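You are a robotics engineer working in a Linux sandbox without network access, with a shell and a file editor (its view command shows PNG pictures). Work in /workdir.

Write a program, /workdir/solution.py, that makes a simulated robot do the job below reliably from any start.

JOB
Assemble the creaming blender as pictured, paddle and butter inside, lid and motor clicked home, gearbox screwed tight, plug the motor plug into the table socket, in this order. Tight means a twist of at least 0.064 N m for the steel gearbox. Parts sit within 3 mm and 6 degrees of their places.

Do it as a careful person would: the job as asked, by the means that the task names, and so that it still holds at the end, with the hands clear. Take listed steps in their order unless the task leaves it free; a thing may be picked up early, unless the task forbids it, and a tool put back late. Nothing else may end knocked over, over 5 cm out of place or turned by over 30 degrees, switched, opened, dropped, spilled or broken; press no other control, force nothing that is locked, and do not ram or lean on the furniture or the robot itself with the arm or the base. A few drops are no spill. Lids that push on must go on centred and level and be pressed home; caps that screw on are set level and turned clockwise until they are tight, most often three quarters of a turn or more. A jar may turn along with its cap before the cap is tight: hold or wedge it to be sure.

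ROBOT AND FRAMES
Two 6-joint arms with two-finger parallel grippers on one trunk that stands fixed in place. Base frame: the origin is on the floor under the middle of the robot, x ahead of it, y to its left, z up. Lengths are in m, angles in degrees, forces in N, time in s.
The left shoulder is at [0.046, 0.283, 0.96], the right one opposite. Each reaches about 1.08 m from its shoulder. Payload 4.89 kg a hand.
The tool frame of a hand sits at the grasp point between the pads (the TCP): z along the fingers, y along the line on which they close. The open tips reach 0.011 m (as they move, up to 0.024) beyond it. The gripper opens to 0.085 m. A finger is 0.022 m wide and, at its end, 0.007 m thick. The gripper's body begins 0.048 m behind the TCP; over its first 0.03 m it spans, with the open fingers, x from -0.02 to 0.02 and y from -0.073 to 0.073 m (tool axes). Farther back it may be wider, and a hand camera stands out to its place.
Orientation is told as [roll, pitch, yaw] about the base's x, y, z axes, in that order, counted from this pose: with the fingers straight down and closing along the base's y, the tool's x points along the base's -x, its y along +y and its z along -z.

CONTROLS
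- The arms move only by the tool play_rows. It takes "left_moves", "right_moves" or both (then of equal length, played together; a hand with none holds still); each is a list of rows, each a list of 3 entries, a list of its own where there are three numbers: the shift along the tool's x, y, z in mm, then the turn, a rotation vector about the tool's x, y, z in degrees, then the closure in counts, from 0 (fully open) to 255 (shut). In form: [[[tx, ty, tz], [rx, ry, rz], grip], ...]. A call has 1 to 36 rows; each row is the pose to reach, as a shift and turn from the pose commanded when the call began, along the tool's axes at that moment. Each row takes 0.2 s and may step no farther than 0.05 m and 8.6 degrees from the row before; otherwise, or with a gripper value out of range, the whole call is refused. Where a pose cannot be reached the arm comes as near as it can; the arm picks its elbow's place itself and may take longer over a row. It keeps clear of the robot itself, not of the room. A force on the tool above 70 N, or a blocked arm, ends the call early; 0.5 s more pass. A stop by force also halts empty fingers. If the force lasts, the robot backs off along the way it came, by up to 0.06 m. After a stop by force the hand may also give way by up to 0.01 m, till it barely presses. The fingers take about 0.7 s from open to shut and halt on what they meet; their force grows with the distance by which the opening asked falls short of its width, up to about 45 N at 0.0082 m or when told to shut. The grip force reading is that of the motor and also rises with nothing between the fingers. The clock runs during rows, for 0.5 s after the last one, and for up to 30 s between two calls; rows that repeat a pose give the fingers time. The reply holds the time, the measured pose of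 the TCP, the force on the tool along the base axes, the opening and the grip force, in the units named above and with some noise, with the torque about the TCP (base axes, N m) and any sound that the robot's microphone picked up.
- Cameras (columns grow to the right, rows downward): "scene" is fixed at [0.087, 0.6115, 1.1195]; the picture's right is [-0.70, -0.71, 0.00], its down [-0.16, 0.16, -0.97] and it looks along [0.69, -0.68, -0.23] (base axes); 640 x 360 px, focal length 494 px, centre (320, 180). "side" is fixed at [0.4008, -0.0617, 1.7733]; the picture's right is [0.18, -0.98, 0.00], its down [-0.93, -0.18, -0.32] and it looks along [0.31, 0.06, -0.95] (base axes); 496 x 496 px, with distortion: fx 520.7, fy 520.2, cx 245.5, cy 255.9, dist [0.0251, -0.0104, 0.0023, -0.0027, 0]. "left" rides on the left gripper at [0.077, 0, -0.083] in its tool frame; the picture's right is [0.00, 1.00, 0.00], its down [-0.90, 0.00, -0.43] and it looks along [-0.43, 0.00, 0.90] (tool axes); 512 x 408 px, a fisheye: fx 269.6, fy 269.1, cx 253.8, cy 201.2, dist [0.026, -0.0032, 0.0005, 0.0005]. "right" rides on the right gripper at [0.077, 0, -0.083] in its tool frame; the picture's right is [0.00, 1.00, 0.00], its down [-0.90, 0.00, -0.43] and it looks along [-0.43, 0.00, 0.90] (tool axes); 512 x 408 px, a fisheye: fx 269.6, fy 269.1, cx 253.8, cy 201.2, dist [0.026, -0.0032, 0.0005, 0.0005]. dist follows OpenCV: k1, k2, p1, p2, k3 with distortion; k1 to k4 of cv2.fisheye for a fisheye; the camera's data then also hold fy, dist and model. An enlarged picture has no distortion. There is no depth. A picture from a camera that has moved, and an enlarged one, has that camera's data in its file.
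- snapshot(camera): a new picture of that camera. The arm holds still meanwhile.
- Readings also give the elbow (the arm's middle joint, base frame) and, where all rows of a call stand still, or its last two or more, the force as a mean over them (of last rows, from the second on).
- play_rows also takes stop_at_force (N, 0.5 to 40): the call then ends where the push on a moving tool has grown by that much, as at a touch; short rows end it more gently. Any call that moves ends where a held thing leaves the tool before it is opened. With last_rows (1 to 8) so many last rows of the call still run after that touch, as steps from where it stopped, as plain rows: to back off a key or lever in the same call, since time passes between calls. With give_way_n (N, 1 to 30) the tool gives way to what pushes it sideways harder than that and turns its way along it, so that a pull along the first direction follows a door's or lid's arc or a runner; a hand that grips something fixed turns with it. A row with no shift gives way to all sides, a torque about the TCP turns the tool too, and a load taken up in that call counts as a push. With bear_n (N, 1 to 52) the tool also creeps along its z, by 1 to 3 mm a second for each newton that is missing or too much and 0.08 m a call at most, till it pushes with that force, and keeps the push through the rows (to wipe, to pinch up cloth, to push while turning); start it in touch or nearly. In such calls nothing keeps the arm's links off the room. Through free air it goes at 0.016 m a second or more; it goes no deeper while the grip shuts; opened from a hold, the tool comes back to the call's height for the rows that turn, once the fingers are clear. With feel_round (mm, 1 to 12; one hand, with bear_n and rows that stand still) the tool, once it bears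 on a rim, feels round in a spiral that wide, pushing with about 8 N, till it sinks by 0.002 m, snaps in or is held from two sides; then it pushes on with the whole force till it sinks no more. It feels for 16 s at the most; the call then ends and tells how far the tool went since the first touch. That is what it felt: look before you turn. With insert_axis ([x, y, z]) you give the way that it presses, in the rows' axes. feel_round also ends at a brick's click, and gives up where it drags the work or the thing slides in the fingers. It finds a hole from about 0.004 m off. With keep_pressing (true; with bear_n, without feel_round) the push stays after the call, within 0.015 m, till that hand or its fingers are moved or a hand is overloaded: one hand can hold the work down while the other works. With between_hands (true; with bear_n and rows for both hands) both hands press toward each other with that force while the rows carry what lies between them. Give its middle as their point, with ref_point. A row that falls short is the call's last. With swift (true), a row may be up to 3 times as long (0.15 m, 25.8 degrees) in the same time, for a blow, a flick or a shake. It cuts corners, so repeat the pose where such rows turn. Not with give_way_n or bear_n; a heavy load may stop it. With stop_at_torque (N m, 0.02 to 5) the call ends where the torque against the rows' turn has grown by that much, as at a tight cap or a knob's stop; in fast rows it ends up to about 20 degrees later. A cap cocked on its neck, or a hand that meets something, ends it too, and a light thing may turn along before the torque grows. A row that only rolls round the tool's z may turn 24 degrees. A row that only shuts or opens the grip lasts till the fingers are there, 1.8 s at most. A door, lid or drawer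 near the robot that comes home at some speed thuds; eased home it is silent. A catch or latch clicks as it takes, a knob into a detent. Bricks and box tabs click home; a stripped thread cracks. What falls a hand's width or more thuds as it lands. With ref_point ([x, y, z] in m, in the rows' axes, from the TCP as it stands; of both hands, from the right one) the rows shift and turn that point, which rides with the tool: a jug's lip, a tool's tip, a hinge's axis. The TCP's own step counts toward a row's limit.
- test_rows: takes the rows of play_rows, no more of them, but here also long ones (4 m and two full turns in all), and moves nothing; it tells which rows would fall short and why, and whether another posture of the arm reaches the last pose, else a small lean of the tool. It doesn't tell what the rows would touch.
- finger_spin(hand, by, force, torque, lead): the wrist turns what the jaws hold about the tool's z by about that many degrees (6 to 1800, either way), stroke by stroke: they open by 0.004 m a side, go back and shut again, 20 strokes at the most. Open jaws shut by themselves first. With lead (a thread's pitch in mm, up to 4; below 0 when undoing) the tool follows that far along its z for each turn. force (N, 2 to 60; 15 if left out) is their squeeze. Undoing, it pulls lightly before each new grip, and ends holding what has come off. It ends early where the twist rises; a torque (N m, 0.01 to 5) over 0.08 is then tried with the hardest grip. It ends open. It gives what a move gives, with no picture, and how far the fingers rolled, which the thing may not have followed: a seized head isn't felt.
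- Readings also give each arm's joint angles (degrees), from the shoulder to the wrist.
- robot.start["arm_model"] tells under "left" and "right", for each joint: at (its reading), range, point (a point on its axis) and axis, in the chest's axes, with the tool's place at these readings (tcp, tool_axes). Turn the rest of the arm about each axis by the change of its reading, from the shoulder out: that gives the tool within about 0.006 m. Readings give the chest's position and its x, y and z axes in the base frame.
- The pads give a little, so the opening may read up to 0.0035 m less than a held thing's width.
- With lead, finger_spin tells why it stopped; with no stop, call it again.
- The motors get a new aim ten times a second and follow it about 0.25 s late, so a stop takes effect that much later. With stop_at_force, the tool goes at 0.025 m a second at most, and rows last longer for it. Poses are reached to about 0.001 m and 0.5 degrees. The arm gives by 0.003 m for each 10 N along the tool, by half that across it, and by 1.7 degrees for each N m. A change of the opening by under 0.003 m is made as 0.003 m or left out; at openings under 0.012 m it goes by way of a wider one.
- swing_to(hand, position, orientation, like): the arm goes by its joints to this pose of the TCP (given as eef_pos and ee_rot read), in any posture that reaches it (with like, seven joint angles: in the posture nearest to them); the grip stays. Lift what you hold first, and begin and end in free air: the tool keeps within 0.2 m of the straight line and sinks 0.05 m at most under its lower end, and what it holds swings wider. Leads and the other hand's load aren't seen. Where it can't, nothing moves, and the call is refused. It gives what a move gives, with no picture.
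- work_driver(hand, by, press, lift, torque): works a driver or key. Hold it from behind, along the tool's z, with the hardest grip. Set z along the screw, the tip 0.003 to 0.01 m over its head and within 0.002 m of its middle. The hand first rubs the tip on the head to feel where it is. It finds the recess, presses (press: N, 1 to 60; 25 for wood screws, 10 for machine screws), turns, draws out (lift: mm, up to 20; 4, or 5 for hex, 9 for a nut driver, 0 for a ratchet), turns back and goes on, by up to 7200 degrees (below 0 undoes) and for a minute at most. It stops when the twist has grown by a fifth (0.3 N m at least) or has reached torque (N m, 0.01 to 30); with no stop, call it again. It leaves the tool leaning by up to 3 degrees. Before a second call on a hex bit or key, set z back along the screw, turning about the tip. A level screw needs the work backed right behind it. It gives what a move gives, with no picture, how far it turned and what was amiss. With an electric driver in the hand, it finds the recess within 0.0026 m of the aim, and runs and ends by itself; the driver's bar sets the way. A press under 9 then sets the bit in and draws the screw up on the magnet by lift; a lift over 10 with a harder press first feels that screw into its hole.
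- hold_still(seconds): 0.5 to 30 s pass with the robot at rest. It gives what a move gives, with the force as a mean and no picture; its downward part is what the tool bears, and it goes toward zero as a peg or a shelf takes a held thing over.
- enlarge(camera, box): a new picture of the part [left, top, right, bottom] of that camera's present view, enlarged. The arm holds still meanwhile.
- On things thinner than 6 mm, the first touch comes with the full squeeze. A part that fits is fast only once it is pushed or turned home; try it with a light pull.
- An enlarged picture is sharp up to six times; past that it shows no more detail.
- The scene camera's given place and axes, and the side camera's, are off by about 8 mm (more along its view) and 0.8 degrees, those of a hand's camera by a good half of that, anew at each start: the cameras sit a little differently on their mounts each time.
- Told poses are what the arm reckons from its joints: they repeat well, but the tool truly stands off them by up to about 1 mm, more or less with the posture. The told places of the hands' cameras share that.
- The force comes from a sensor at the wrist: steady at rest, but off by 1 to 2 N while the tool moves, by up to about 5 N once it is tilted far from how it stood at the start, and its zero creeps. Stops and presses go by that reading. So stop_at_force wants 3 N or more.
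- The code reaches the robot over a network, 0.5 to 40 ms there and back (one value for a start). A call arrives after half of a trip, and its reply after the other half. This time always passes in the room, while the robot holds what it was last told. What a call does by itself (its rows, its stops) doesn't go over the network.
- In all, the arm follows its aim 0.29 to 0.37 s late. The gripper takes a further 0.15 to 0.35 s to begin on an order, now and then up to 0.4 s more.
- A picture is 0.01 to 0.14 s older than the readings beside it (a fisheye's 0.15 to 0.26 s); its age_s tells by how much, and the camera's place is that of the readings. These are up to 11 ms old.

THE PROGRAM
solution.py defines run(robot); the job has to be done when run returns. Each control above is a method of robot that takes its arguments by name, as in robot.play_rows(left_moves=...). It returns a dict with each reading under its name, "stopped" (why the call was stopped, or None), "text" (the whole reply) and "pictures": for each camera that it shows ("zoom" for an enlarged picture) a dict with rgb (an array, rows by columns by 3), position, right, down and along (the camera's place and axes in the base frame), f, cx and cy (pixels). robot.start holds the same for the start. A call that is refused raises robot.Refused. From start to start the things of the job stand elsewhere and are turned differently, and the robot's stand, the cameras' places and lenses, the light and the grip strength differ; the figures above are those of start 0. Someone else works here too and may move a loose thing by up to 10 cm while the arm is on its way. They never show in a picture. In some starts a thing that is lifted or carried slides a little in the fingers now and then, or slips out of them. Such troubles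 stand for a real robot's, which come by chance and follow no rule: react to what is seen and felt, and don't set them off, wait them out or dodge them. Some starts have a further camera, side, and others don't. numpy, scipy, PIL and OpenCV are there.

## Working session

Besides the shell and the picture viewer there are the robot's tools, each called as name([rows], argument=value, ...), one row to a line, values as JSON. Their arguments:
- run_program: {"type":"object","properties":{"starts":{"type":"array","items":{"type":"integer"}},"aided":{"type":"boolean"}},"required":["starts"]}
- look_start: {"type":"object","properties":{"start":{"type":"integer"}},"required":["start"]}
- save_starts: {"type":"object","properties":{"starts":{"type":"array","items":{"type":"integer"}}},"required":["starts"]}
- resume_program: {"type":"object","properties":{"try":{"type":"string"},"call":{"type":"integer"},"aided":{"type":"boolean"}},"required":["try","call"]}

Start 0 reads:
clock: 0.0
left_eef_pos: [0.6087, 0.228, 1.1425]
left_ee_rot: [0.0, 0.0, 0.0]
left_force: [0.0, 0.0, 0.0]
left_wrist_torque: [0.0, 0.0, 0.0]
left_width: 0.0851
left_grip_force: 0.1
left_joint angles: [6.0, 10.0, 0.0, 79.1, 89.1, 90.0, 6.0]
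left_elbow: [0.1331, 0.4049, 1.379]
right_eef_pos: [0.5178, -0.2153, 1.0394]
right_ee_rot: [0.0, 0.0, 0.0]
right_force: [0.0, 0.0, 0.0]
right_wrist_torque: [0.0, 0.0, 0.0]
right_width: 0.0851
right_grip_force: 0.1
right_joint angles: [8.6, 0.7, 0.0, 104.6, 105.3, 90.0, 8.6]
right_elbow: [0.0638, -0.4121, 1.3851]
chest position: [-0.0002, 0.0002, 0.96]
chest axes: [[1.0, 0.0, 0.0], [0.0, 1.0, 0.0], [0.0, 0.0, 1.0]]
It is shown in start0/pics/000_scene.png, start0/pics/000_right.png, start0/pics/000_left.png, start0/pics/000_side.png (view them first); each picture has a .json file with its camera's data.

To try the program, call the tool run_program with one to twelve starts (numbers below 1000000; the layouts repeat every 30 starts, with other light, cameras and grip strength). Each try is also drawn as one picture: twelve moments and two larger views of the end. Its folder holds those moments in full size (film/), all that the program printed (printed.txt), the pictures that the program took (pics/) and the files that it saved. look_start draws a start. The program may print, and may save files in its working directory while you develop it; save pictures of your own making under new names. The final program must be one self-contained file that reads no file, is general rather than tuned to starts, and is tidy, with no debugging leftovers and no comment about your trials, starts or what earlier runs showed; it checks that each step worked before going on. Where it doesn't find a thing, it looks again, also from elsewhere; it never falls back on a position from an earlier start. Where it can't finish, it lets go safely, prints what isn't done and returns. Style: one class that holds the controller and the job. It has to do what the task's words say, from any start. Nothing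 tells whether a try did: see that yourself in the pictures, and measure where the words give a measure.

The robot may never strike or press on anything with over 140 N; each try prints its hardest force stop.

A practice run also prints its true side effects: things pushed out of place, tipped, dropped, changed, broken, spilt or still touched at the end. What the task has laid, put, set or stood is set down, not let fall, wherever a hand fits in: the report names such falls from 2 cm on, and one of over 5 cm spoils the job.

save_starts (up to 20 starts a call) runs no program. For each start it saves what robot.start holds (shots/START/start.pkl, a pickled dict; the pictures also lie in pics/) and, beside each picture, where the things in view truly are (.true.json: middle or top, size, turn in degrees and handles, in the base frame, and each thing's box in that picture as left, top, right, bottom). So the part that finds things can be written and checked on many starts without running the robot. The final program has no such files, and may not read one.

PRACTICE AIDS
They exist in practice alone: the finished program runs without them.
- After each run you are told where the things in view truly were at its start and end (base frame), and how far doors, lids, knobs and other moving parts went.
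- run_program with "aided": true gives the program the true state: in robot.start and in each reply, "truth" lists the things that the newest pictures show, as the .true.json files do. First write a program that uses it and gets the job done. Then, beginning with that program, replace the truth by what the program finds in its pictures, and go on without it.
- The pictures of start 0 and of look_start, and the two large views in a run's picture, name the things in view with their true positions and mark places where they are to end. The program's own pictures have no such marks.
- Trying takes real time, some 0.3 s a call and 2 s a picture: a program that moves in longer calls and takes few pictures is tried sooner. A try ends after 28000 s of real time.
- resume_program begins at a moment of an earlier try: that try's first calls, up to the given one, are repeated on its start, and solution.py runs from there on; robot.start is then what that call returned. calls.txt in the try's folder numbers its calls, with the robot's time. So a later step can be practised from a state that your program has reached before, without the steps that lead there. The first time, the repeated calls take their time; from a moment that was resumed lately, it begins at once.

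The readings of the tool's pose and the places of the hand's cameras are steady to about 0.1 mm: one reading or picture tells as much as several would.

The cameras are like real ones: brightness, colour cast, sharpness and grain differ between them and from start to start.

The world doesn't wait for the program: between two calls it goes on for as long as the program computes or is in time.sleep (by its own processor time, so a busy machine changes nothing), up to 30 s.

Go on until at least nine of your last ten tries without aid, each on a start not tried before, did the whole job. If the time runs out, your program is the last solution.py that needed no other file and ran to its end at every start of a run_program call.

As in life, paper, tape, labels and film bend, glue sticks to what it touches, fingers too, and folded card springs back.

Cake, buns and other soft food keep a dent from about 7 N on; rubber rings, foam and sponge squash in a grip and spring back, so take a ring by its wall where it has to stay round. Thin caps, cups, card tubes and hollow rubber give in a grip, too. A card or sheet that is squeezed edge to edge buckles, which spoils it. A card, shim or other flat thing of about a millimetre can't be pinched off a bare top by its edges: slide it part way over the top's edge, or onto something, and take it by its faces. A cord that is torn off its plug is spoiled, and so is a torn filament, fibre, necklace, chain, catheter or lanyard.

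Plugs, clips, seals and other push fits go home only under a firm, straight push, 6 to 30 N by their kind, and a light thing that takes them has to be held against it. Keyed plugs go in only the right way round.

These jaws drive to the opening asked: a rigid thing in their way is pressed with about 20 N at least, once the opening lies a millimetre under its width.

```bash
cd /workdir; ls -laR . | head -50; nproc; free -g; python3 -c "import cv2, numpy, scipy; print(cv2.__version__, numpy.__version__, scipy.__version__)"; pip list 2>/dev/null
```

```text
.:
total 16
drwxr-xr-x  4 agent agent 4096 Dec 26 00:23 .
drwxr-xr-x 22 root  root  4096 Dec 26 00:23 ..
drwxr-xr-x  2 agent agent 4096 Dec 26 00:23 pics
drwxr-xr-x  3 agent agent 4096 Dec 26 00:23 start0

./pics:
total 8
drwxr-xr-x 2 agent agent 4096 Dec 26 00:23 .
drwxr-xr-x 4 agent agent 4096 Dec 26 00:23 ..

./start0:
total 12
drwxr-xr-x 3 agent agent 4096 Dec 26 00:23 .
drwxr-xr-x 4 agent agent 4096 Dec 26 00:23 ..
drwxr-xr-x 2 agent agent 4096 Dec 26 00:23 pics

./start0/pics:
total 1284
drwxr-xr-x 2 agent agent   4096 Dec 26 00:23 .
drwxr-xr-x 3 agent agent   4096 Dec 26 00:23 ..
-rw-r--r-- 1 agent agent    270 Jan  1  1970 000_left.json
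-rw-r--r-- 1 agent agent 282448 Jan  1  1970 000_left.png
-rw-r--r-- 1 agent agent    267 Jan  1  1970 000_right.json
-rw-r--r-- 1 agent agent 281919 Jan  1  1970 000_right.png
-rw-r--r-- 1 agent agent    198 Jan  1  1970 000_scene.json
-rw-r--r-- 1 agent agent 376290 Jan  1  1970 000_scene.png
-rw-r--r-- 1 agent agent    277 Jan  1  1970 000_side.json
-rw-r--r-- 1 agent agent 344084 Jan  1  1970 000_side.png
2
               total        used        free      shared  buff/cache   available
Mem:               3           0           3           0           0           3
Swap:              0           0           0
4.12.0 2.3.5 1.16.1
```

View /workdir/start0/pics/000_scene.png

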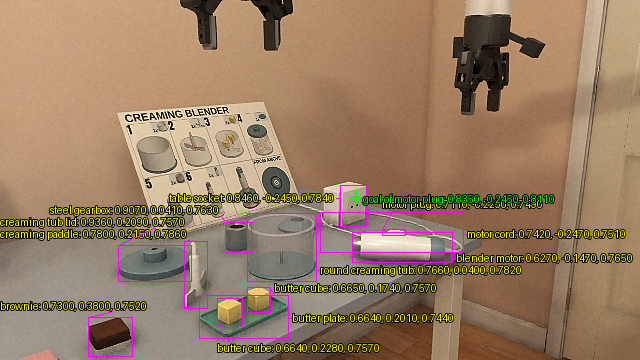

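View /workdir/start0/pics/000_right.png

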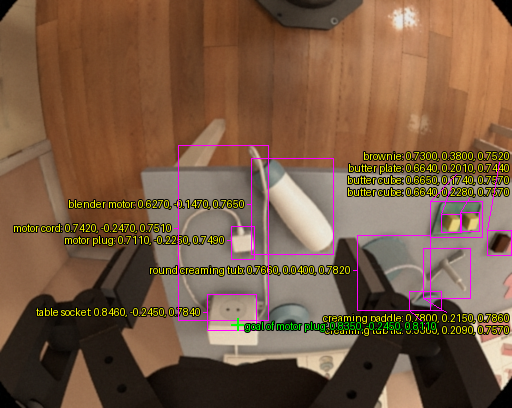

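View /workdir/start0/pics/000_left.png

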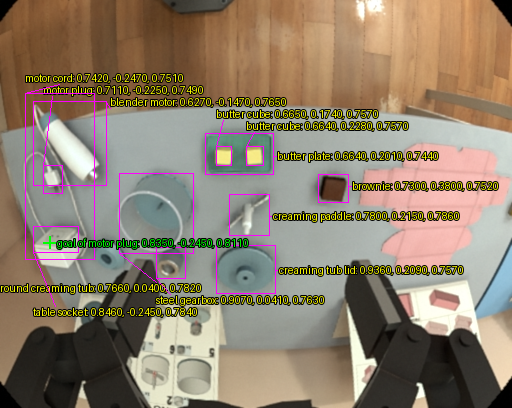

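View /workdir/start0/pics/000_side.png

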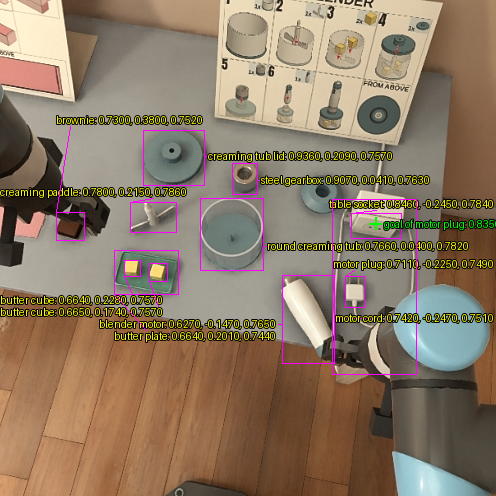

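save_starts(starts=[0,1,2,3,4,5,6,7,8,9,10,11,12,13,14,15,16,17,18,19])

```text
shots/0: start.pkl, pics/000_scene.true.json, pics/000_right.true.json, pics/000_left.true.json, pics/000_side.true.json
shots/1: start.pkl, pics/000_scene.true.json, pics/000_right.true.json, pics/000_left.true.json, pics/000_side.true.json
shots/2: start.pkl, pics/000_scene.true.json, pics/000_right.true.json, pics/000_left.true.json, pics/000_side.true.json
shots/3: start.pkl, pics/000_scene.true.json, pics/000_right.true.json, pics/000_left.true.json, pics/000_side.true.json
shots/4: start.pkl, pics/000_scene.true.json, pics/000_right.true.json, pics/000_left.true.json, pics/000_side.true.json
shots/5: start.pkl, pics/000_scene.true.json, pics/000_right.true.json, pics/000_left.true.json, pics/000_side.true.json
shots/6: start.pkl, pics/000_scene.true.json, pics/000_right.true.json, pics/000_left.true.json, pics/000_side.true.json
shots/7: start.pkl, pics/000_scene.true.json, pics/000_right.true.json, pics/000_left.true.json, pics/000_side.true.json
shots/8: start.pkl, pics/000_scene.true.json, pics/000_right.true.json, pics/000_left.true.json, pics/000_side.true.json
shots/9: start.pkl, pics/000_scene.true.json, pics/000_right.true.json, pics/000_left.true.json, pics/000_side.true.json
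shots/10: start.pkl, pics/000_scene.true.json, pics/000_right.true.json, pics/000_left.true.json, pics/000_side.true.json
shots/11: start.pkl, pics/000_scene.true.json, pics/000_right.true.json, pics/000_left.true.json, pics/000_side.true.json
shots/12: start.pkl, pics/000_scene.true.json, pics/000_right.true.json, pics/000_left.true.json, pics/000_side.true.json
shots/13: start.pkl, pics/000_scene.true.json, pics/000_right.true.json, pics/000_left.true.json, pics/000_side.true.json
shots/14: start.pkl, pics/000_scene.true.json, pics/000_right.true.json, pics/000_left.true.json, pics/000_side.true.json
shots/15: start.pkl, pics/000_scene.true.json, pics/000_right.true.json, pics/000_left.true.json, pics/000_side.true.json
shots/16: start.pkl, pics/000_scene.true.json, pics/000_right.true.json, pics/000_left.true.json, pics/000_side.true.json
shots/17: start.pkl, pics/000_scene.true.json, pics/000_right.true.json, pics/000_left.true.json, pics/000_side.true.json
shots/18: start.pkl, pics/000_scene.true.json, pics/000_right.true.json, pics/000_left.true.json, pics/000_side.true.json
shots/19: start.pkl, pics/000_scene.true.json, pics/000_right.true.json, pics/000_left.true.json, pics/000_side.true.json
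```

```bash
cd /workdir; cat start0/pics/*.json; ls -R shots | head -40
```

```text
{"position": [0.5322, 0.2279, 1.2244], "right": [-0.0008, 1.0, 0.0002], "down": [0.9028, 0.0006, 0.4299], "along": [0.4299, 0.0004, -0.9028], "f": 269.6, "cx": 253.8, "cy": 201.2, "fy": 269.1, "dist": [0.026, -0.0032, 0.0005, 0.0005], "model": "fisheye", "age_s": 0.225}{"position": [0.4404, -0.215, 1.1218], "right": [-0.0004, 1.0, 0.0], "down": [0.9024, 0.0003, 0.4308], "along": [0.4308, 0.0003, -0.9024], "f": 269.6, "cx": 253.8, "cy": 201.2, "fy": 269.1, "dist": [0.026, -0.0032, 0.0005, 0.0005], "model": "fisheye", "age_s": 0.172}{"position": [0.087, 0.6115, 1.1195], "right": [-0.7024, -0.7118, 0.0], "down": [-0.1633, 0.1611, -0.9733], "along": [0.6929, -0.6836, -0.2294], "f": 494.5, "cx": 320.0, "cy": 180.0, "age_s": 0.075}{"position": [0.4008, -0.0617, 1.7733], "right": [0.1847, -0.9828, 0.0], "down": [-0.9316, -0.1751, -0.3187], "along": [0.3132, 0.0589, -0.9479], "f": 520.7, "cx": 245.5, "cy": 255.9, "fy": 520.2, "dist": [0.0251, -0.0104, 0.0023, -0.0027, 0], "model": "radial", "age_s": 0.09}shots:
0
1
10
11
12
13
14
15
16
17
18
19
2
3
4
5
6
7
8
9

shots/0:
pics
start.pkl

shots/0/pics:
000_left.json
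000_left.png
000_left.true.json
000_right.json
000_right.png
000_right.true.json
000_scene.json
000_scene.png
000_scene.true.json
000_side.json
000_side.png
000_side.true.json
```

```bash
cd /workdir; python3 -c "
import json,pickle
for t in json.load(open('shots/0/pics/000_side.true.json')): print(t)
s=pickle.load(open('shots/0/start.pkl','rb'))
for k,v in s.items():
    if k=='pictures':
        for c,p in v.items(): print(c,{a:(b if a!='rgb' else b.shape) for a,b in p.items()})
    else: print(k,repr(v))
"
```

```text
time_s
things
stopped None
text 'clock: 0.0\nleft_eef_pos: [0.6087, 0.228, 1.1425]\nleft_ee_rot: [0.0, 0.0, 0.0]\nleft_force: [0.0, 0.0, 0.0]\nleft_wrist_torque: [0.0, 0.0, 0.0]\nleft_width: 0.0851\nleft_grip_force: 0.1\nleft_joint angles: [6.0, 10.0, 0.0, 79.1, 89.1, 90.0, 6.0]\nleft_elbow: [0.1331, 0.4049, 1.379]\nright_eef_pos: [0.5178, -0.2153, 1.0394]\nright_ee_rot: [0.0, 0.0, 0.0]\nright_force: [0.0, 0.0, 0.0]\nright_wrist_torque: [0.0, 0.0, 0.0]\nright_width: 0.0851\nright_grip_force: 0.1\nright_joint angles: [8.6, 0.7, 0.0, 104.6, 105.3, 90.0, 8.6]\nright_elbow: [0.0638, -0.4121, 1.3851]\nchest position: [-0.0002, 0.0002, 0.96]\nchest axes: [[1.0, 0.0, 0.0], [0.0, 1.0, 0.0], [0.0, 0.0, 1.0]]'
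clock 0.0
left_eef_pos [0.6087, 0.228, 1.1425]
left_ee_rot [0.0, 0.0, 0.0]
left_force [0.0, 0.0, 0.0]
left_wrist_torque [0.0, 0.0, 0.0]
left_width 0.0851
left_grip_force 0.1
left_joint angles [6.0, 10.0, 0.0, 79.1, 89.1, 90.0, 6.0]
left_elbow [0.1331, 0.4049, 1.379]
right_eef_pos [0.5178, -0.2153, 1.0394]
right_ee_rot [0.0, 0.0, 0.0]
right_force [0.0, 0.0, 0.0]
right_wrist_torque [0.0, 0.0, 0.0]
right_width 0.0851
right_grip_force 0.1
right_joint angles [8.6, 0.7, 0.0, 104.6, 105.3, 90.0, 8.6]
right_elbow [0.0638, -0.4121, 1.3851]
chest position [-0.0002, 0.0002, 0.96]
chest axes [[1.0, 0.0, 0.0], [0.0, 1.0, 0.0], [0.0, 0.0, 1.0]]
scene {'position': array([0.087 , 0.6115, 1.1195]), 'right': array([-0.7024, -0.7118,  0.    ]), 'down': array([-0.1633,  0.1611, -0.9733]), 'along': array([ 0.6929, -0.6836, -0.2294]), 'f': 494.5, 'cx': 320.0, 'cy': 180.0, 'age_s': 0.075, 'rgb': (360, 640, 3)}
right {'position': array([ 0.4404, -0.215 ,  1.1218]), 'right': array([-4.e-04,  1.e+00,  0.e+00]), 'down': array([9.024e-01, 3.000e-04, 4.308e-01]), 'along': array([ 4.308e-01,  3.000e-04, -9.024e-01]), 'f': 269.6, 'cx': 253.8, 'cy': 201.2, 'fy': 269.1, 'dist': array([ 0.026 , -0.0032,  0.0005,  0.0005]), 'model': 'fisheye', 'age_s': 0.172, 'rgb': (408, 512, 3)}
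left {'position': array([0.5322, 0.2279, 1.2244]), 'right': array([-8.e-04,  1.e+00,  2.e-04]), 'down': array([9.028e-01, 6.000e-04, 4.299e-01]), 'along': array([ 4.299e-01,  4.000e-04, -9.028e-01]), 'f': 269.6, 'cx': 253.8, 'cy': 201.2, 'fy': 269.1, 'dist': array([ 0.026 , -0.0032,  0.0005,  0.0005]), 'model': 'fisheye', 'age_s': 0.225, 'rgb': (408, 512, 3)}
side {'position': array([ 0.4008, -0.0617,  1.7733]), 'right': array([ 0.1847, -0.9828,  0.    ]), 'down': array([-0.9316, -0.1751, -0.3187]), 'along': array([ 0.3132,  0.0589, -0.9479]), 'f': 520.7, 'cx': 245.5, 'cy': 255.9, 'fy': 520.2, 'dist': array([ 0.0251, -0.0104,  0.0023, -0.0027,  0.    ]), 'model': 'radial', 'age_s': 0.09, 'rgb': (496, 496, 3)}
arm_model {'left': {'at': [5.96, 9.99, 0.0, 79.14, 89.12, 90.0, 5.97], 'range': [[-170.0, 170.0], [-95.0, 112.0], [0.0, 0.0], [2.0, 164.0], [-66.0, 273.0], [-170.0, 170.0], [-175.0, 175.0]], 'point': [[0.06, 0.42, 0.0], [0.0457, 0.2827, 0.0], [0.0457, 0.2827, 0.0], [0.1326, 0.4054, 0.4186], [0.5225, 0.3647, 0.4245], [0.5093, 0.2384, 0.4245], [0.6087, 0.228, 0.3245]], 'axis': [[0.0, 0.0, -1.0], [0.1038, 0.9946, 0.0], [0.0, 0.0, 0.0], [0.1038, 0.9946, 0.0], [-0.1038, -0.9946, 0.0], [0.9946, -0.1038, -0.0001], [0.0001, 0.0, 1.0]], 'slides': [False, False, False, False, False, False, False], 'tcp': [0.6087, 0.228, 0.1825], 'tool_axes': [[-1.0, -0.0002, 0.0001], [-0.0002, 1.0, 0.0], [-0.0001, 0.0, -1.0]]}, 'right': {'at': [8.59, 0.66, 0.0, 104.64, 105.34, 90.0, 8.6], 'range': [[-170.0, 170.0], [-95.0, 112.0], [0.0, 0.0], [2.0, 164.0], [-66.0, 273.0], [-170.0, 170.0], [-175.0, 175.0]], 'point': [[0.06, -0.42, 0.0], [0.0394, -0.2835, 0.0], [0.0394, -0.2835, 0.0], [0.0638, -0.4123, 0.425], [0.4377, -0.3559, 0.3215], [0.4187, -0.2303, 0.3215], [0.5176, -0.2153, 0.2216]], 'axis':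 [[0.0, 0.0, 1.0], [-0.1494, 0.9888, 0.0], [0.0, 0.0, 0.0], [-0.1494, 0.9888, 0.0], [0.1494, -0.9888, 0.0], [-0.9888, -0.1494, -0.0006], [0.0006, 0.0001, -1.0]], 'slides': [False, False, False, False, False, False, False], 'tcp': [0.5177, -0.2153, 0.0795], 'tool_axes': [[-1.0, 0.0001, -0.0006], [0.0001, 1.0, 0.0001], [0.0006, 0.0001, -1.0]]}}
```

save_starts(starts=[20,21,22,23,24,25,26,27,28,29])

```text
shots/20: start.pkl, pics/000_scene.true.json, pics/000_right.true.json, pics/000_left.true.json, pics/000_side.true.json
shots/21: start.pkl, pics/000_scene.true.json, pics/000_right.true.json, pics/000_left.true.json, pics/000_side.true.json
shots/22: start.pkl, pics/000_scene.true.json, pics/000_right.true.json, pics/000_left.true.json, pics/000_side.true.json
shots/23: start.pkl, pics/000_scene.true.json, pics/000_right.true.json, pics/000_left.true.json, pics/000_side.true.json
shots/24: start.pkl, pics/000_scene.true.json, pics/000_right.true.json, pics/000_left.true.json, pics/000_side.true.json
shots/25: start.pkl, pics/000_scene.true.json, pics/000_right.true.json, pics/000_left.true.json, pics/000_side.true.json
shots/26: start.pkl, pics/000_scene.true.json, pics/000_right.true.json, pics/000_left.true.json, pics/000_side.true.json
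shots/27: start.pkl, pics/000_scene.true.json, pics/000_right.true.json, pics/000_left.true.json, pics/000_side.true.json
shots/28: start.pkl, pics/000_scene.true.json, pics/000_right.true.json, pics/000_left.true.json, pics/000_side.true.json
shots/29: start.pkl, pics/000_scene.true.json, pics/000_right.true.json, pics/000_left.true.json, pics/000_side.true.json
```

```bash
cd /workdir; python3 -c "
import json,pickle
for t in json.load(open('shots/0/pics/000_side.true.json'))['things']: print(t)
for t in json.load(open('shots/1/pics/000_scene.true.json'))['things']: print(t)
"
python3 - <<'E'
import cv2,numpy as np
ims=[cv2.imread(f'/workdir/shots/{i}/pics/000_scene.png') for i in range(30)]
print(set(i.shape for i in ims))
import os
print([i for i in range(30) if os.path.exists(f'/workdir/shots/{i}/pics/000_side.png')])
for k in range(3):
    sub=ims[k*10:k*10+10]+[ims[0]*0]*2
    cv2.imwrite(f'/tmp/sc{k}.png',np.vstack([np.hstack(sub[r*3:r*3+3]) for r in range(4)]))
E
```

```text
{'name': 'round creaming tub', 'centre': [0.766, 0.04, 0.782], 'size': [0.128, 0.128, 0.085], 'yaw': -86.0, 'tilt': 0, 'foot_top_z': [0.74, 0.825], 'box': [200, 198, 263, 270]}
{'name': 'creaming paddle', 'centre': [0.78, 0.215, 0.786], 'size': [0.104, 0.024, 0.092], 'yaw': -49.0, 'tilt': 0, 'foot_top_z': [0.74, 0.832], 'box': [130, 202, 176, 232]}
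{'name': 'butter cube', 'centre': [0.664, 0.228, 0.757], 'size': [0.026, 0.026, 0.026], 'yaw': -84.0, 'tilt': 0, 'foot_top_z': [0.744, 0.77], 'box': [124, 260, 140, 276]}
{'name': 'butter cube', 'centre': [0.665, 0.174, 0.757], 'size': [0.026, 0.026, 0.026], 'yaw': -93.0, 'tilt': 0, 'foot_top_z': [0.744, 0.77], 'box': [149, 263, 167, 281]}
{'name': 'creaming tub lid', 'centre': [0.936, 0.209, 0.757], 'size': [0.133, 0.133, 0.034], 'yaw': -83.0, 'tilt': 0, 'foot_top_z': [0.74, 0.774], 'box': [143, 130, 204, 185]}
{'name': 'steel gearbox', 'centre': [0.907, 0.041, 0.763], 'size': [0.053, 0.053, 0.046], 'yaw': 100.0, 'tilt': 0, 'foot_top_z': [0.74, 0.786], 'box': [232, 163, 257, 194]}
{'name': 'blender motor', 'centre': [0.627, -0.147, 0.765], 'size': [0.054, 0.054, 0.188], 'yaw': -62.0, 'tilt': 92, 'foot_top_z': [0.73, 0.801], 'box': [282, 275, 334, 363]}
{'name': 'motor plug', 'centre': [0.711, -0.225, 0.749], 'size': [0.036, 0.018, 0.053], 'yaw': -82.0, 'tilt': 90, 'foot_top_z': [0.74, 0.758], 'box': [345, 276, 364, 307]}
{'name': 'table socket', 'centre': [0.846, -0.245, 0.784], 'size': [0.084, 0.084, 0.022], 'yaw': -90.0, 'tilt': 90, 'foot_top_z': [0.742, 0.826], 'box': [351, 213, 401, 238]}
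{'name': 'motor cord', 'centre': [0.742, -0.247, 0.751], 'corners': [[0.904, -0.202, 0.754], [0.535, -0.209, 0.777], [0.535, -0.214, 0.767], [0.893, -0.297, 0.744]], 'top_z': 0.788, 'box': [332, 199, 416, 374]}
{'name': 'butter plate', 'centre': [0.664, 0.201, 0.744], 'size': [0.12, 0.075, 0.008], 'yaw': -89.0, 'tilt': 0, 'foot_top_z': [0.74, 0.748], 'box': [114, 250, 178, 294]}
{'name': 'brownie', 'centre': [0.73, 0.38, 0.752], 'size': [0.046, 0.046, 0.025], 'yaw': -96.0, 'tilt': 0, 'foot_top_z': [0.74, 0.765], 'box': [56, 212, 84, 240]}
{'name': 'round creaming tub', 'centre': [0.856, 0.022, 0.782], 'size': [0.128, 0.128, 0.085], 'yaw': -78.0, 'tilt': 0, 'foot_top_z': [0.74, 0.825], 'box': [262, 197, 320, 259]}
{'name': 'creaming paddle', 'centre': [0.699, -0.113, 0.786], 'size': [0.104, 0.024, 0.092], 'yaw': -169.0, 'tilt': 0, 'foot_top_z': [0.74, 0.832], 'box': [349, 190, 391, 226]}
{'name': 'butter cube', 'centre': [0.685, 0.258, 0.757], 'size': [0.026, 0.026, 0.026], 'yaw': -75.0, 'tilt': 0, 'foot_top_z': [0.744, 0.77], 'box': [330, 310, 346, 331]}
{'name': 'butter cube', 'centre': [0.695, 0.205, 0.757], 'size': [0.026, 0.026, 0.026], 'yaw': -84.0, 'tilt': 0, 'foot_top_z': [0.744, 0.77], 'box': [332, 290, 348, 311]}
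{'name': 'creaming tub lid', 'centre': [0.911, 0.327, 0.757], 'size': [0.133, 0.133, 0.034], 'yaw': 91.0, 'tilt': 0, 'foot_top_z': [0.74, 0.774], 'box': [162, 299, 241, 359]}
{'name': 'steel gearbox', 'centre': [0.812, 0.209, 0.763], 'size': [0.053, 0.053, 0.046], 'yaw': -24.0, 'tilt': 0, 'foot_top_z': [0.74, 0.786], 'box': [266, 270, 294, 306]}
{'name': 'blender motor', 'centre': [0.684, 0.046, 0.766], 'size': [0.054, 0.054, 0.188], 'yaw': 25.0, 'tilt': 92, 'foot_top_z': [0.734, 0.798], 'box': [332, 228, 401, 276]}
{'name': 'motor plug', 'centre': [0.697, -0.18, 0.749], 'size': [0.036, 0.018, 0.053], 'yaw': -90.0, 'tilt': 90, 'foot_top_z': [0.74, 0.758], 'box': [365, 202, 391, 215]}
{'name': 'table socket', 'centre': [0.846, -0.245, 0.784], 'size': [0.084, 0.084, 0.022], 'yaw': -90.0, 'tilt': 90, 'foot_top_z': [0.742, 0.826], 'box': [324, 160, 335, 199]}
{'name': 'butter plate', 'centre': [0.69, 0.232, 0.744], 'size': [0.12, 0.075, 0.008], 'yaw': -80.0, 'tilt': 0, 'foot_top_z': [0.74, 0.748], 'box': [315, 292, 361, 343]}
{'name': 'brownie', 'centre': [0.73, 0.38, 0.752], 'size': [0.046, 0.046, 0.025], 'yaw': -96.0, 'tilt': 0, 'foot_top_z': [0.74, 0.765], 'box': [278, 352, 308, 360]}
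{'name': 'pink cake box right inner wall', 'centre': [0.733, 0.474, 0.741], 'handles': [[0.733, 0.453, 0.741]], 'moves': 'turns', 'axis': [-1.0, 0.0, 0.0], 'pivot': [0.733, 0.502, 0.741], 'now': 0.0, 'shut_open': [90.0, 0.0]}
{'name': 'pink cake box right wall top', 'centre': [0.733, 0.505, 0.741], 'moves': 'turns', 'axis': [-1.0, 0.0, 0.0], 'pivot': [0.733, 0.509, 0.741], 'now': -0.0, 'shut_open': [90.0, 0.0]}
{'name': 'pink cake box right front ear', 'centre': [0.661, 0.551, 0.741], 'handles': [[0.665, 0.538, 0.741]], 'moves': 'turns', 'axis': [-1.0, 0.0, 0.0], 'pivot': [0.659, 0.57, 0.741], 'now': -0.0, 'shut_open': [90.0, 0.0]}
{'name': 'pink cake box right outer wall', 'centre': [0.733, 0.537, 0.741], 'moves': 'turns', 'axis': [-1.0, 0.0, 0.0], 'pivot': [0.733, 0.567, 0.741], 'now': -0.0, 'shut_open': [90.0, 0.0]}
{(360, 640, 3)}
[0, 1, 2, 3, 4, 5, 6, 7, 8, 9, 10, 11, 12, 13, 14, 15, 16, 17, 18, 19, 20, 21, 22, 23, 24, 25, 26, 27, 28, 29]
```

View /tmp/sc0.png

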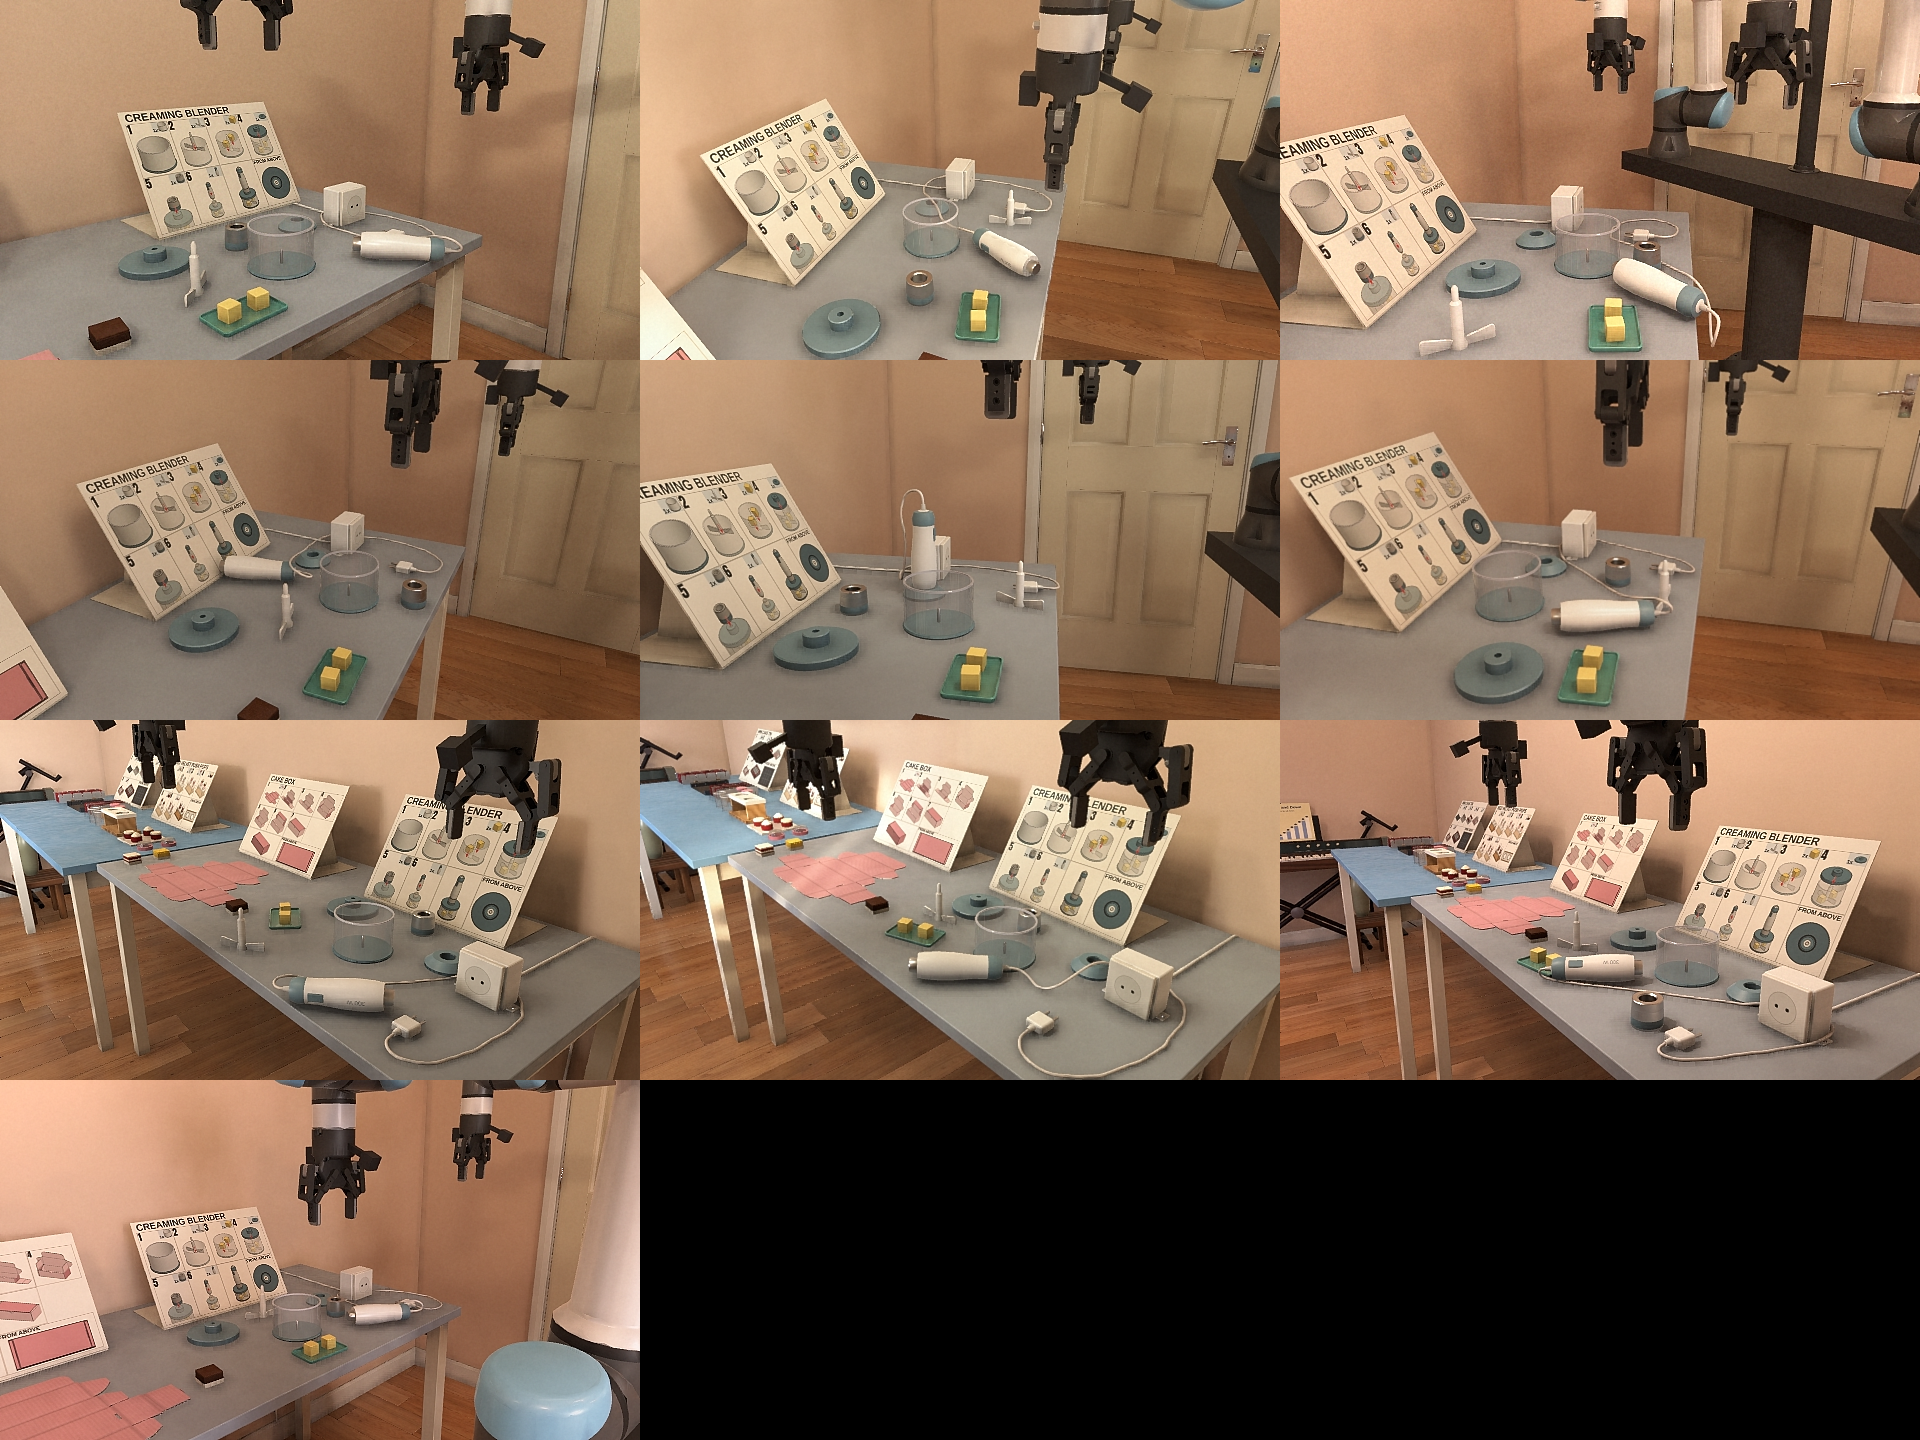

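```bash
cd /workdir; python3 - <<'E'
import json,pickle,glob
names=['round creaming tub','creaming paddle','butter plate','butter cube','creaming tub lid','steel gearbox','blender motor','motor plug','table socket']
alln=set()
for i in range(30):
    T={}
    for f in glob.glob(f'shots/{i}/pics/*.true.json'):
        for t in json.load(open(f))['things']:
            if 'pink' not in t['name']: alln.add(t['name'])
            if 'centre' in t: T[(t['name'],tuple(t['centre']))]=t
    s=pickle.load(open(f'shots/{i}/start.pkl','rb'))
    out=f'{i:2d} '
    for n in names:
        for k,t in T.items():
            if k[0]==n: out+=f"{n.split()[-1][:4]}({t['centre'][0]:.2f},{t['centre'][1]:.2f},{t['yaw']:.0f}) "
    print(out)
print(alln)
E
```

```text
 0 tub(0.77,0.04,-86) padd(0.78,0.21,-49) plat(0.66,0.20,-89) cube(0.66,0.23,-84) cube(0.67,0.17,-93) lid(0.94,0.21,-83) gear(0.91,0.04,100) moto(0.63,-0.15,-62) plug(0.71,-0.23,-82) sock(0.85,-0.24,-90) 
 1 tub(0.86,0.02,-78) padd(0.70,-0.11,-169) plat(0.69,0.23,-80) cube(0.69,0.26,-75) cube(0.69,0.20,-84) lid(0.91,0.33,91) gear(0.81,0.21,-24) moto(0.68,0.05,25) plug(0.70,-0.18,-90) sock(0.85,-0.24,-90) 
 2 tub(0.74,0.06,134) padd(1.04,0.18,171) plat(0.84,0.28,-126) cube(0.86,0.30,-121) cube(0.83,0.25,-130) lid(0.93,0.01,-17) gear(0.66,0.14,137) moto(0.73,0.25,12) plug(0.58,0.02,-135) sock(0.64,-0.14,-135) 
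 3 tub(0.76,-0.01,103) padd(0.82,0.14,107) plat(0.67,0.24,-85) cube(0.67,0.26,-80) cube(0.68,0.21,-89) lid(0.95,0.23,-68) gear(0.62,-0.04,136) moto(0.98,0.01,120) plug(0.70,-0.18,-90) sock(0.85,-0.24,-90) 
 4 tub(0.79,0.10,179) padd(0.65,-0.03,158) plat(0.70,0.27,-90) cube(0.70,0.30,-85) cube(0.70,0.25,-94) lid(0.96,0.23,-178) gear(0.97,0.06,164) moto(0.86,-0.06,-86) plug(0.65,-0.12,-86) sock(0.85,-0.20,-90) 
 5 tub(0.93,0.03,84) padd(0.64,-0.03,83) plat(0.72,0.21,-85) cube(0.72,0.24,-80) cube(0.72,0.18,-89) lid(0.86,0.23,-85) gear(0.74,-0.10,42) moto(0.73,0.07,148) plug(0.66,-0.17,-96) sock(0.85,-0.24,-90) 
 6 tub(0.83,0.03,-90) padd(0.63,0.19,-59) cube(0.81,0.28,-120) cube(0.78,0.24,-129) lid(0.96,0.20,-93) gear(1.00,0.01,100) moto(0.64,-0.10,108) plug(0.69,-0.23,-90) sock(0.85,-0.24,-90) 
 7 tub(0.81,0.02,-90) padd(0.81,0.24,100) plat(0.72,0.21,-69) cube(0.71,0.24,-64) cube(0.73,0.19,-73) lid(0.93,0.22,-86) gear(0.94,0.07,146) moto(0.68,0.02,40) plug(0.70,-0.18,-90) sock(0.85,-0.24,-90) 
 8 tub(0.88,0.01,10) padd(0.78,0.26,-57) plat(0.67,0.21,-80) cube(0.66,0.23,-75) cube(0.67,0.18,-84) lid(0.92,0.23,159) gear(0.69,-0.11,86) moto(0.71,0.09,56) plug(0.70,-0.18,-90) sock(0.85,-0.24,-90) 
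 9 tub(0.79,0.08,-90) padd(0.94,0.07,-106) plat(0.66,0.12,-94) cube(0.67,0.15,-89) cube(0.66,0.09,-98) lid(0.93,0.24,-93) gear(0.81,-0.09,-107) moto(0.68,-0.13,-37) plug(0.70,-0.28,-88) sock(0.85,-0.24,-90) 
10 tub(1.01,0.14,89) padd(0.84,0.35,-69) cube(0.73,0.36,-94) cube(0.73,0.30,-103) lid(0.97,0.39,71) gear(0.85,0.25,-10) moto(0.78,0.08,137) plug(0.76,-0.12,-99) sock(0.90,-0.14,-90) 
11 tub(0.84,0.12,-180) padd(0.89,0.44,-178) plat(0.71,0.22,-90) cube(0.71,0.24,-85) cube(0.71,0.19,-94) lid(0.94,0.27,-88) gear(0.72,0.10,-50) moto(0.94,-0.05,-83) plug(0.73,-0.12,-83) sock(0.85,-0.14,-90) 
12 tub(0.72,-0.04,139) padd(0.78,0.20,-83) plat(0.65,0.20,-95) cube(0.65,0.23,-90) cube(0.65,0.18,-99) lid(0.91,0.21,-163) gear(0.92,0.05,19) moto(0.90,-0.10,-82) plug(0.69,-0.18,-82) sock(0.85,-0.24,-90) 
13 tub(0.90,0.02,7) padd(0.66,-0.01,28) plat(0.66,0.13,-112) cube(0.67,0.16,-107) cube(0.65,0.11,-116) lid(0.83,0.23,46) gear(0.73,-0.10,-159) moto(0.85,-0.13,-98) plug(0.63,-0.15,-98) sock(0.85,-0.24,-90) 
14 tub(0.75,0.02,-6) padd(0.77,0.18,-57) plat(0.65,0.22,-98) cube(0.65,0.25,-93) cube(0.64,0.20,-102) lid(0.94,0.18,106) gear(0.62,-0.07,94) moto(0.93,0.00,85) plug(0.69,-0.18,-88) sock(0.85,-0.24,-90) 
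15 tub(0.70,0.04,-87) padd(0.69,0.31,-173) plat(0.69,0.19,-87) cube(0.69,0.22,-82) cube(0.69,0.16,-91) lid(0.90,0.19,-76) gear(0.73,-0.11,-57) moto(0.99,-0.02,164) plug(0.70,-0.18,-90) sock(0.85,-0.24,-90) 
16 tub(0.81,0.02,-90) padd(0.85,0.21,-93) plat(0.68,0.23,-71) cube(0.67,0.26,-66) cube(0.69,0.20,-75) lid(0.96,0.19,-13) gear(0.68,0.01,-78) moto(0.74,-0.13,-75) plug(0.75,-0.25,-111) sock(0.85,-0.24,-90) 
17 tub(0.90,0.02,-8) padd(0.65,-0.10,-144) plat(0.67,0.22,-76) cube(0.66,0.24,-71) cube(0.68,0.19,-80) lid(0.82,0.23,-19) gear(0.76,-0.07,-172) moto(0.76,0.03,-35) plug(0.70,-0.18,-90) sock(0.85,-0.24,-90) 
18 tub(0.87,0.07,-176) padd(0.77,0.27,90) plat(0.66,0.17,-62) cube(0.65,0.19,-57) cube(0.68,0.14,-66) lid(0.92,0.28,125) gear(0.99,-0.02,-65) moto(0.67,-0.04,-124) plug(0.71,-0.27,-88) sock(0.85,-0.24,-90) 
19 tub(0.78,0.02,88) padd(0.90,0.33,-178) plat(0.65,0.22,-78) cube(0.64,0.24,-73) cube(0.66,0.19,-82) lid(0.94,0.18,-90) gear(0.66,-0.01,-135) moto(0.80,0.15,-140) plug(0.70,-0.18,-90) sock(0.85,-0.24,-90) 
20 tub(0.81,0.10,91) padd(0.96,0.10,144) plat(0.66,0.31,-84) cube(0.66,0.33,-79) cube(0.67,0.28,-88) lid(0.88,0.40,179) gear(1.00,-0.02,174) moto(0.82,0.23,-136) plug(0.70,-0.08,-90) sock(0.85,-0.14,-90) 
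21 tub(0.93,0.03,14) padd(0.65,0.05,-22) plat(0.65,0.21,-104) cube(0.66,0.24,-99) cube(0.65,0.19,-108) lid(0.90,0.19,-95) gear(0.75,0.07,159) moto(0.77,-0.12,-163) plug(0.76,-0.24,-90) sock(0.85,-0.24,-90) 
22 tub(0.82,0.03,-87) padd(0.81,0.23,-53) plat(0.68,0.23,-87) cube(0.67,0.26,-82) cube(0.68,0.21,-91) lid(0.95,0.22,-73) gear(0.67,0.03,-107) moto(1.00,-0.02,169) plug(0.71,-0.19,-86) sock(0.85,-0.24,-90) 
23 tub(0.70,0.02,111) padd(0.88,0.30,53) plat(0.67,0.23,-100) cube(0.67,0.26,-95) cube(0.66,0.20,-104) lid(0.90,0.15,-169) gear(0.77,-0.14,-96) moto(0.94,0.02,39) plug(0.69,-0.16,-93) sock(0.85,-0.24,-90) 
24 tub(0.80,0.06,54) padd(0.96,0.21,65) cube(0.90,0.31,-108) cube(0.88,0.26,-117) lid(1.00,0.08,139) gear(0.69,-0.02,-114) moto(0.88,-0.12,96) plug(0.58,0.01,-134) sock(0.64,-0.14,-135) 
25 tub(0.95,0.12,-74) padd(0.75,0.26,-56) plat(0.64,0.29,-88) cube(0.64,0.32,-83) cube(0.64,0.27,-92) lid(0.93,0.32,-117) gear(0.80,0.09,-3) moto(0.70,0.11,24) plug(0.67,-0.05,-98) sock(0.85,-0.14,-90) 
26 tub(0.70,-0.03,15) padd(0.75,0.12,60) plat(0.65,0.16,-78) cube(0.64,0.19,-73) cube(0.65,0.13,-82) lid(0.90,0.28,-59) gear(0.83,-0.01,-87) moto(0.94,0.01,-138) plug(0.70,-0.18,-90) sock(0.85,-0.24,-90) 
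27 tub(0.92,0.06,-26) padd(0.78,0.11,-71) plat(0.66,0.14,-85) cube(0.66,0.17,-80) cube(0.66,0.12,-89) lid(0.95,0.28,-133) gear(0.73,0.01,-16) moto(0.71,-0.14,39) plug(0.68,-0.23,-123) sock(0.85,-0.24,-90) 
28 tub(0.76,0.00,69) padd(0.94,-0.03,128) plat(0.70,0.20,-83) cube(0.69,0.22,-78) cube(0.70,0.17,-87) lid(0.93,0.23,53) gear(0.62,-0.02,-136) moto(0.93,-0.15,-79) plug(0.73,-0.24,-79) sock(0.85,-0.24,-90) 
29 tub(0.82,0.07,-90) padd(0.99,0.00,180) plat(0.71,0.24,-90) cube(0.71,0.27,-85) cube(0.71,0.21,-94) lid(0.91,0.34,84) gear(1.00,0.06,-45) moto(0.68,0.06,57) plug(0.75,-0.13,-90) sock(0.90,-0.20,-90) 
{'motor cord', 'butter plate', 'brownie', 'steel gearbox', 'motor holder', 'creaming paddle', 'butter cube', 'table socket', 'round creaming tub', 'motor plug', 'creaming tub lid', 'blender motor'}
```

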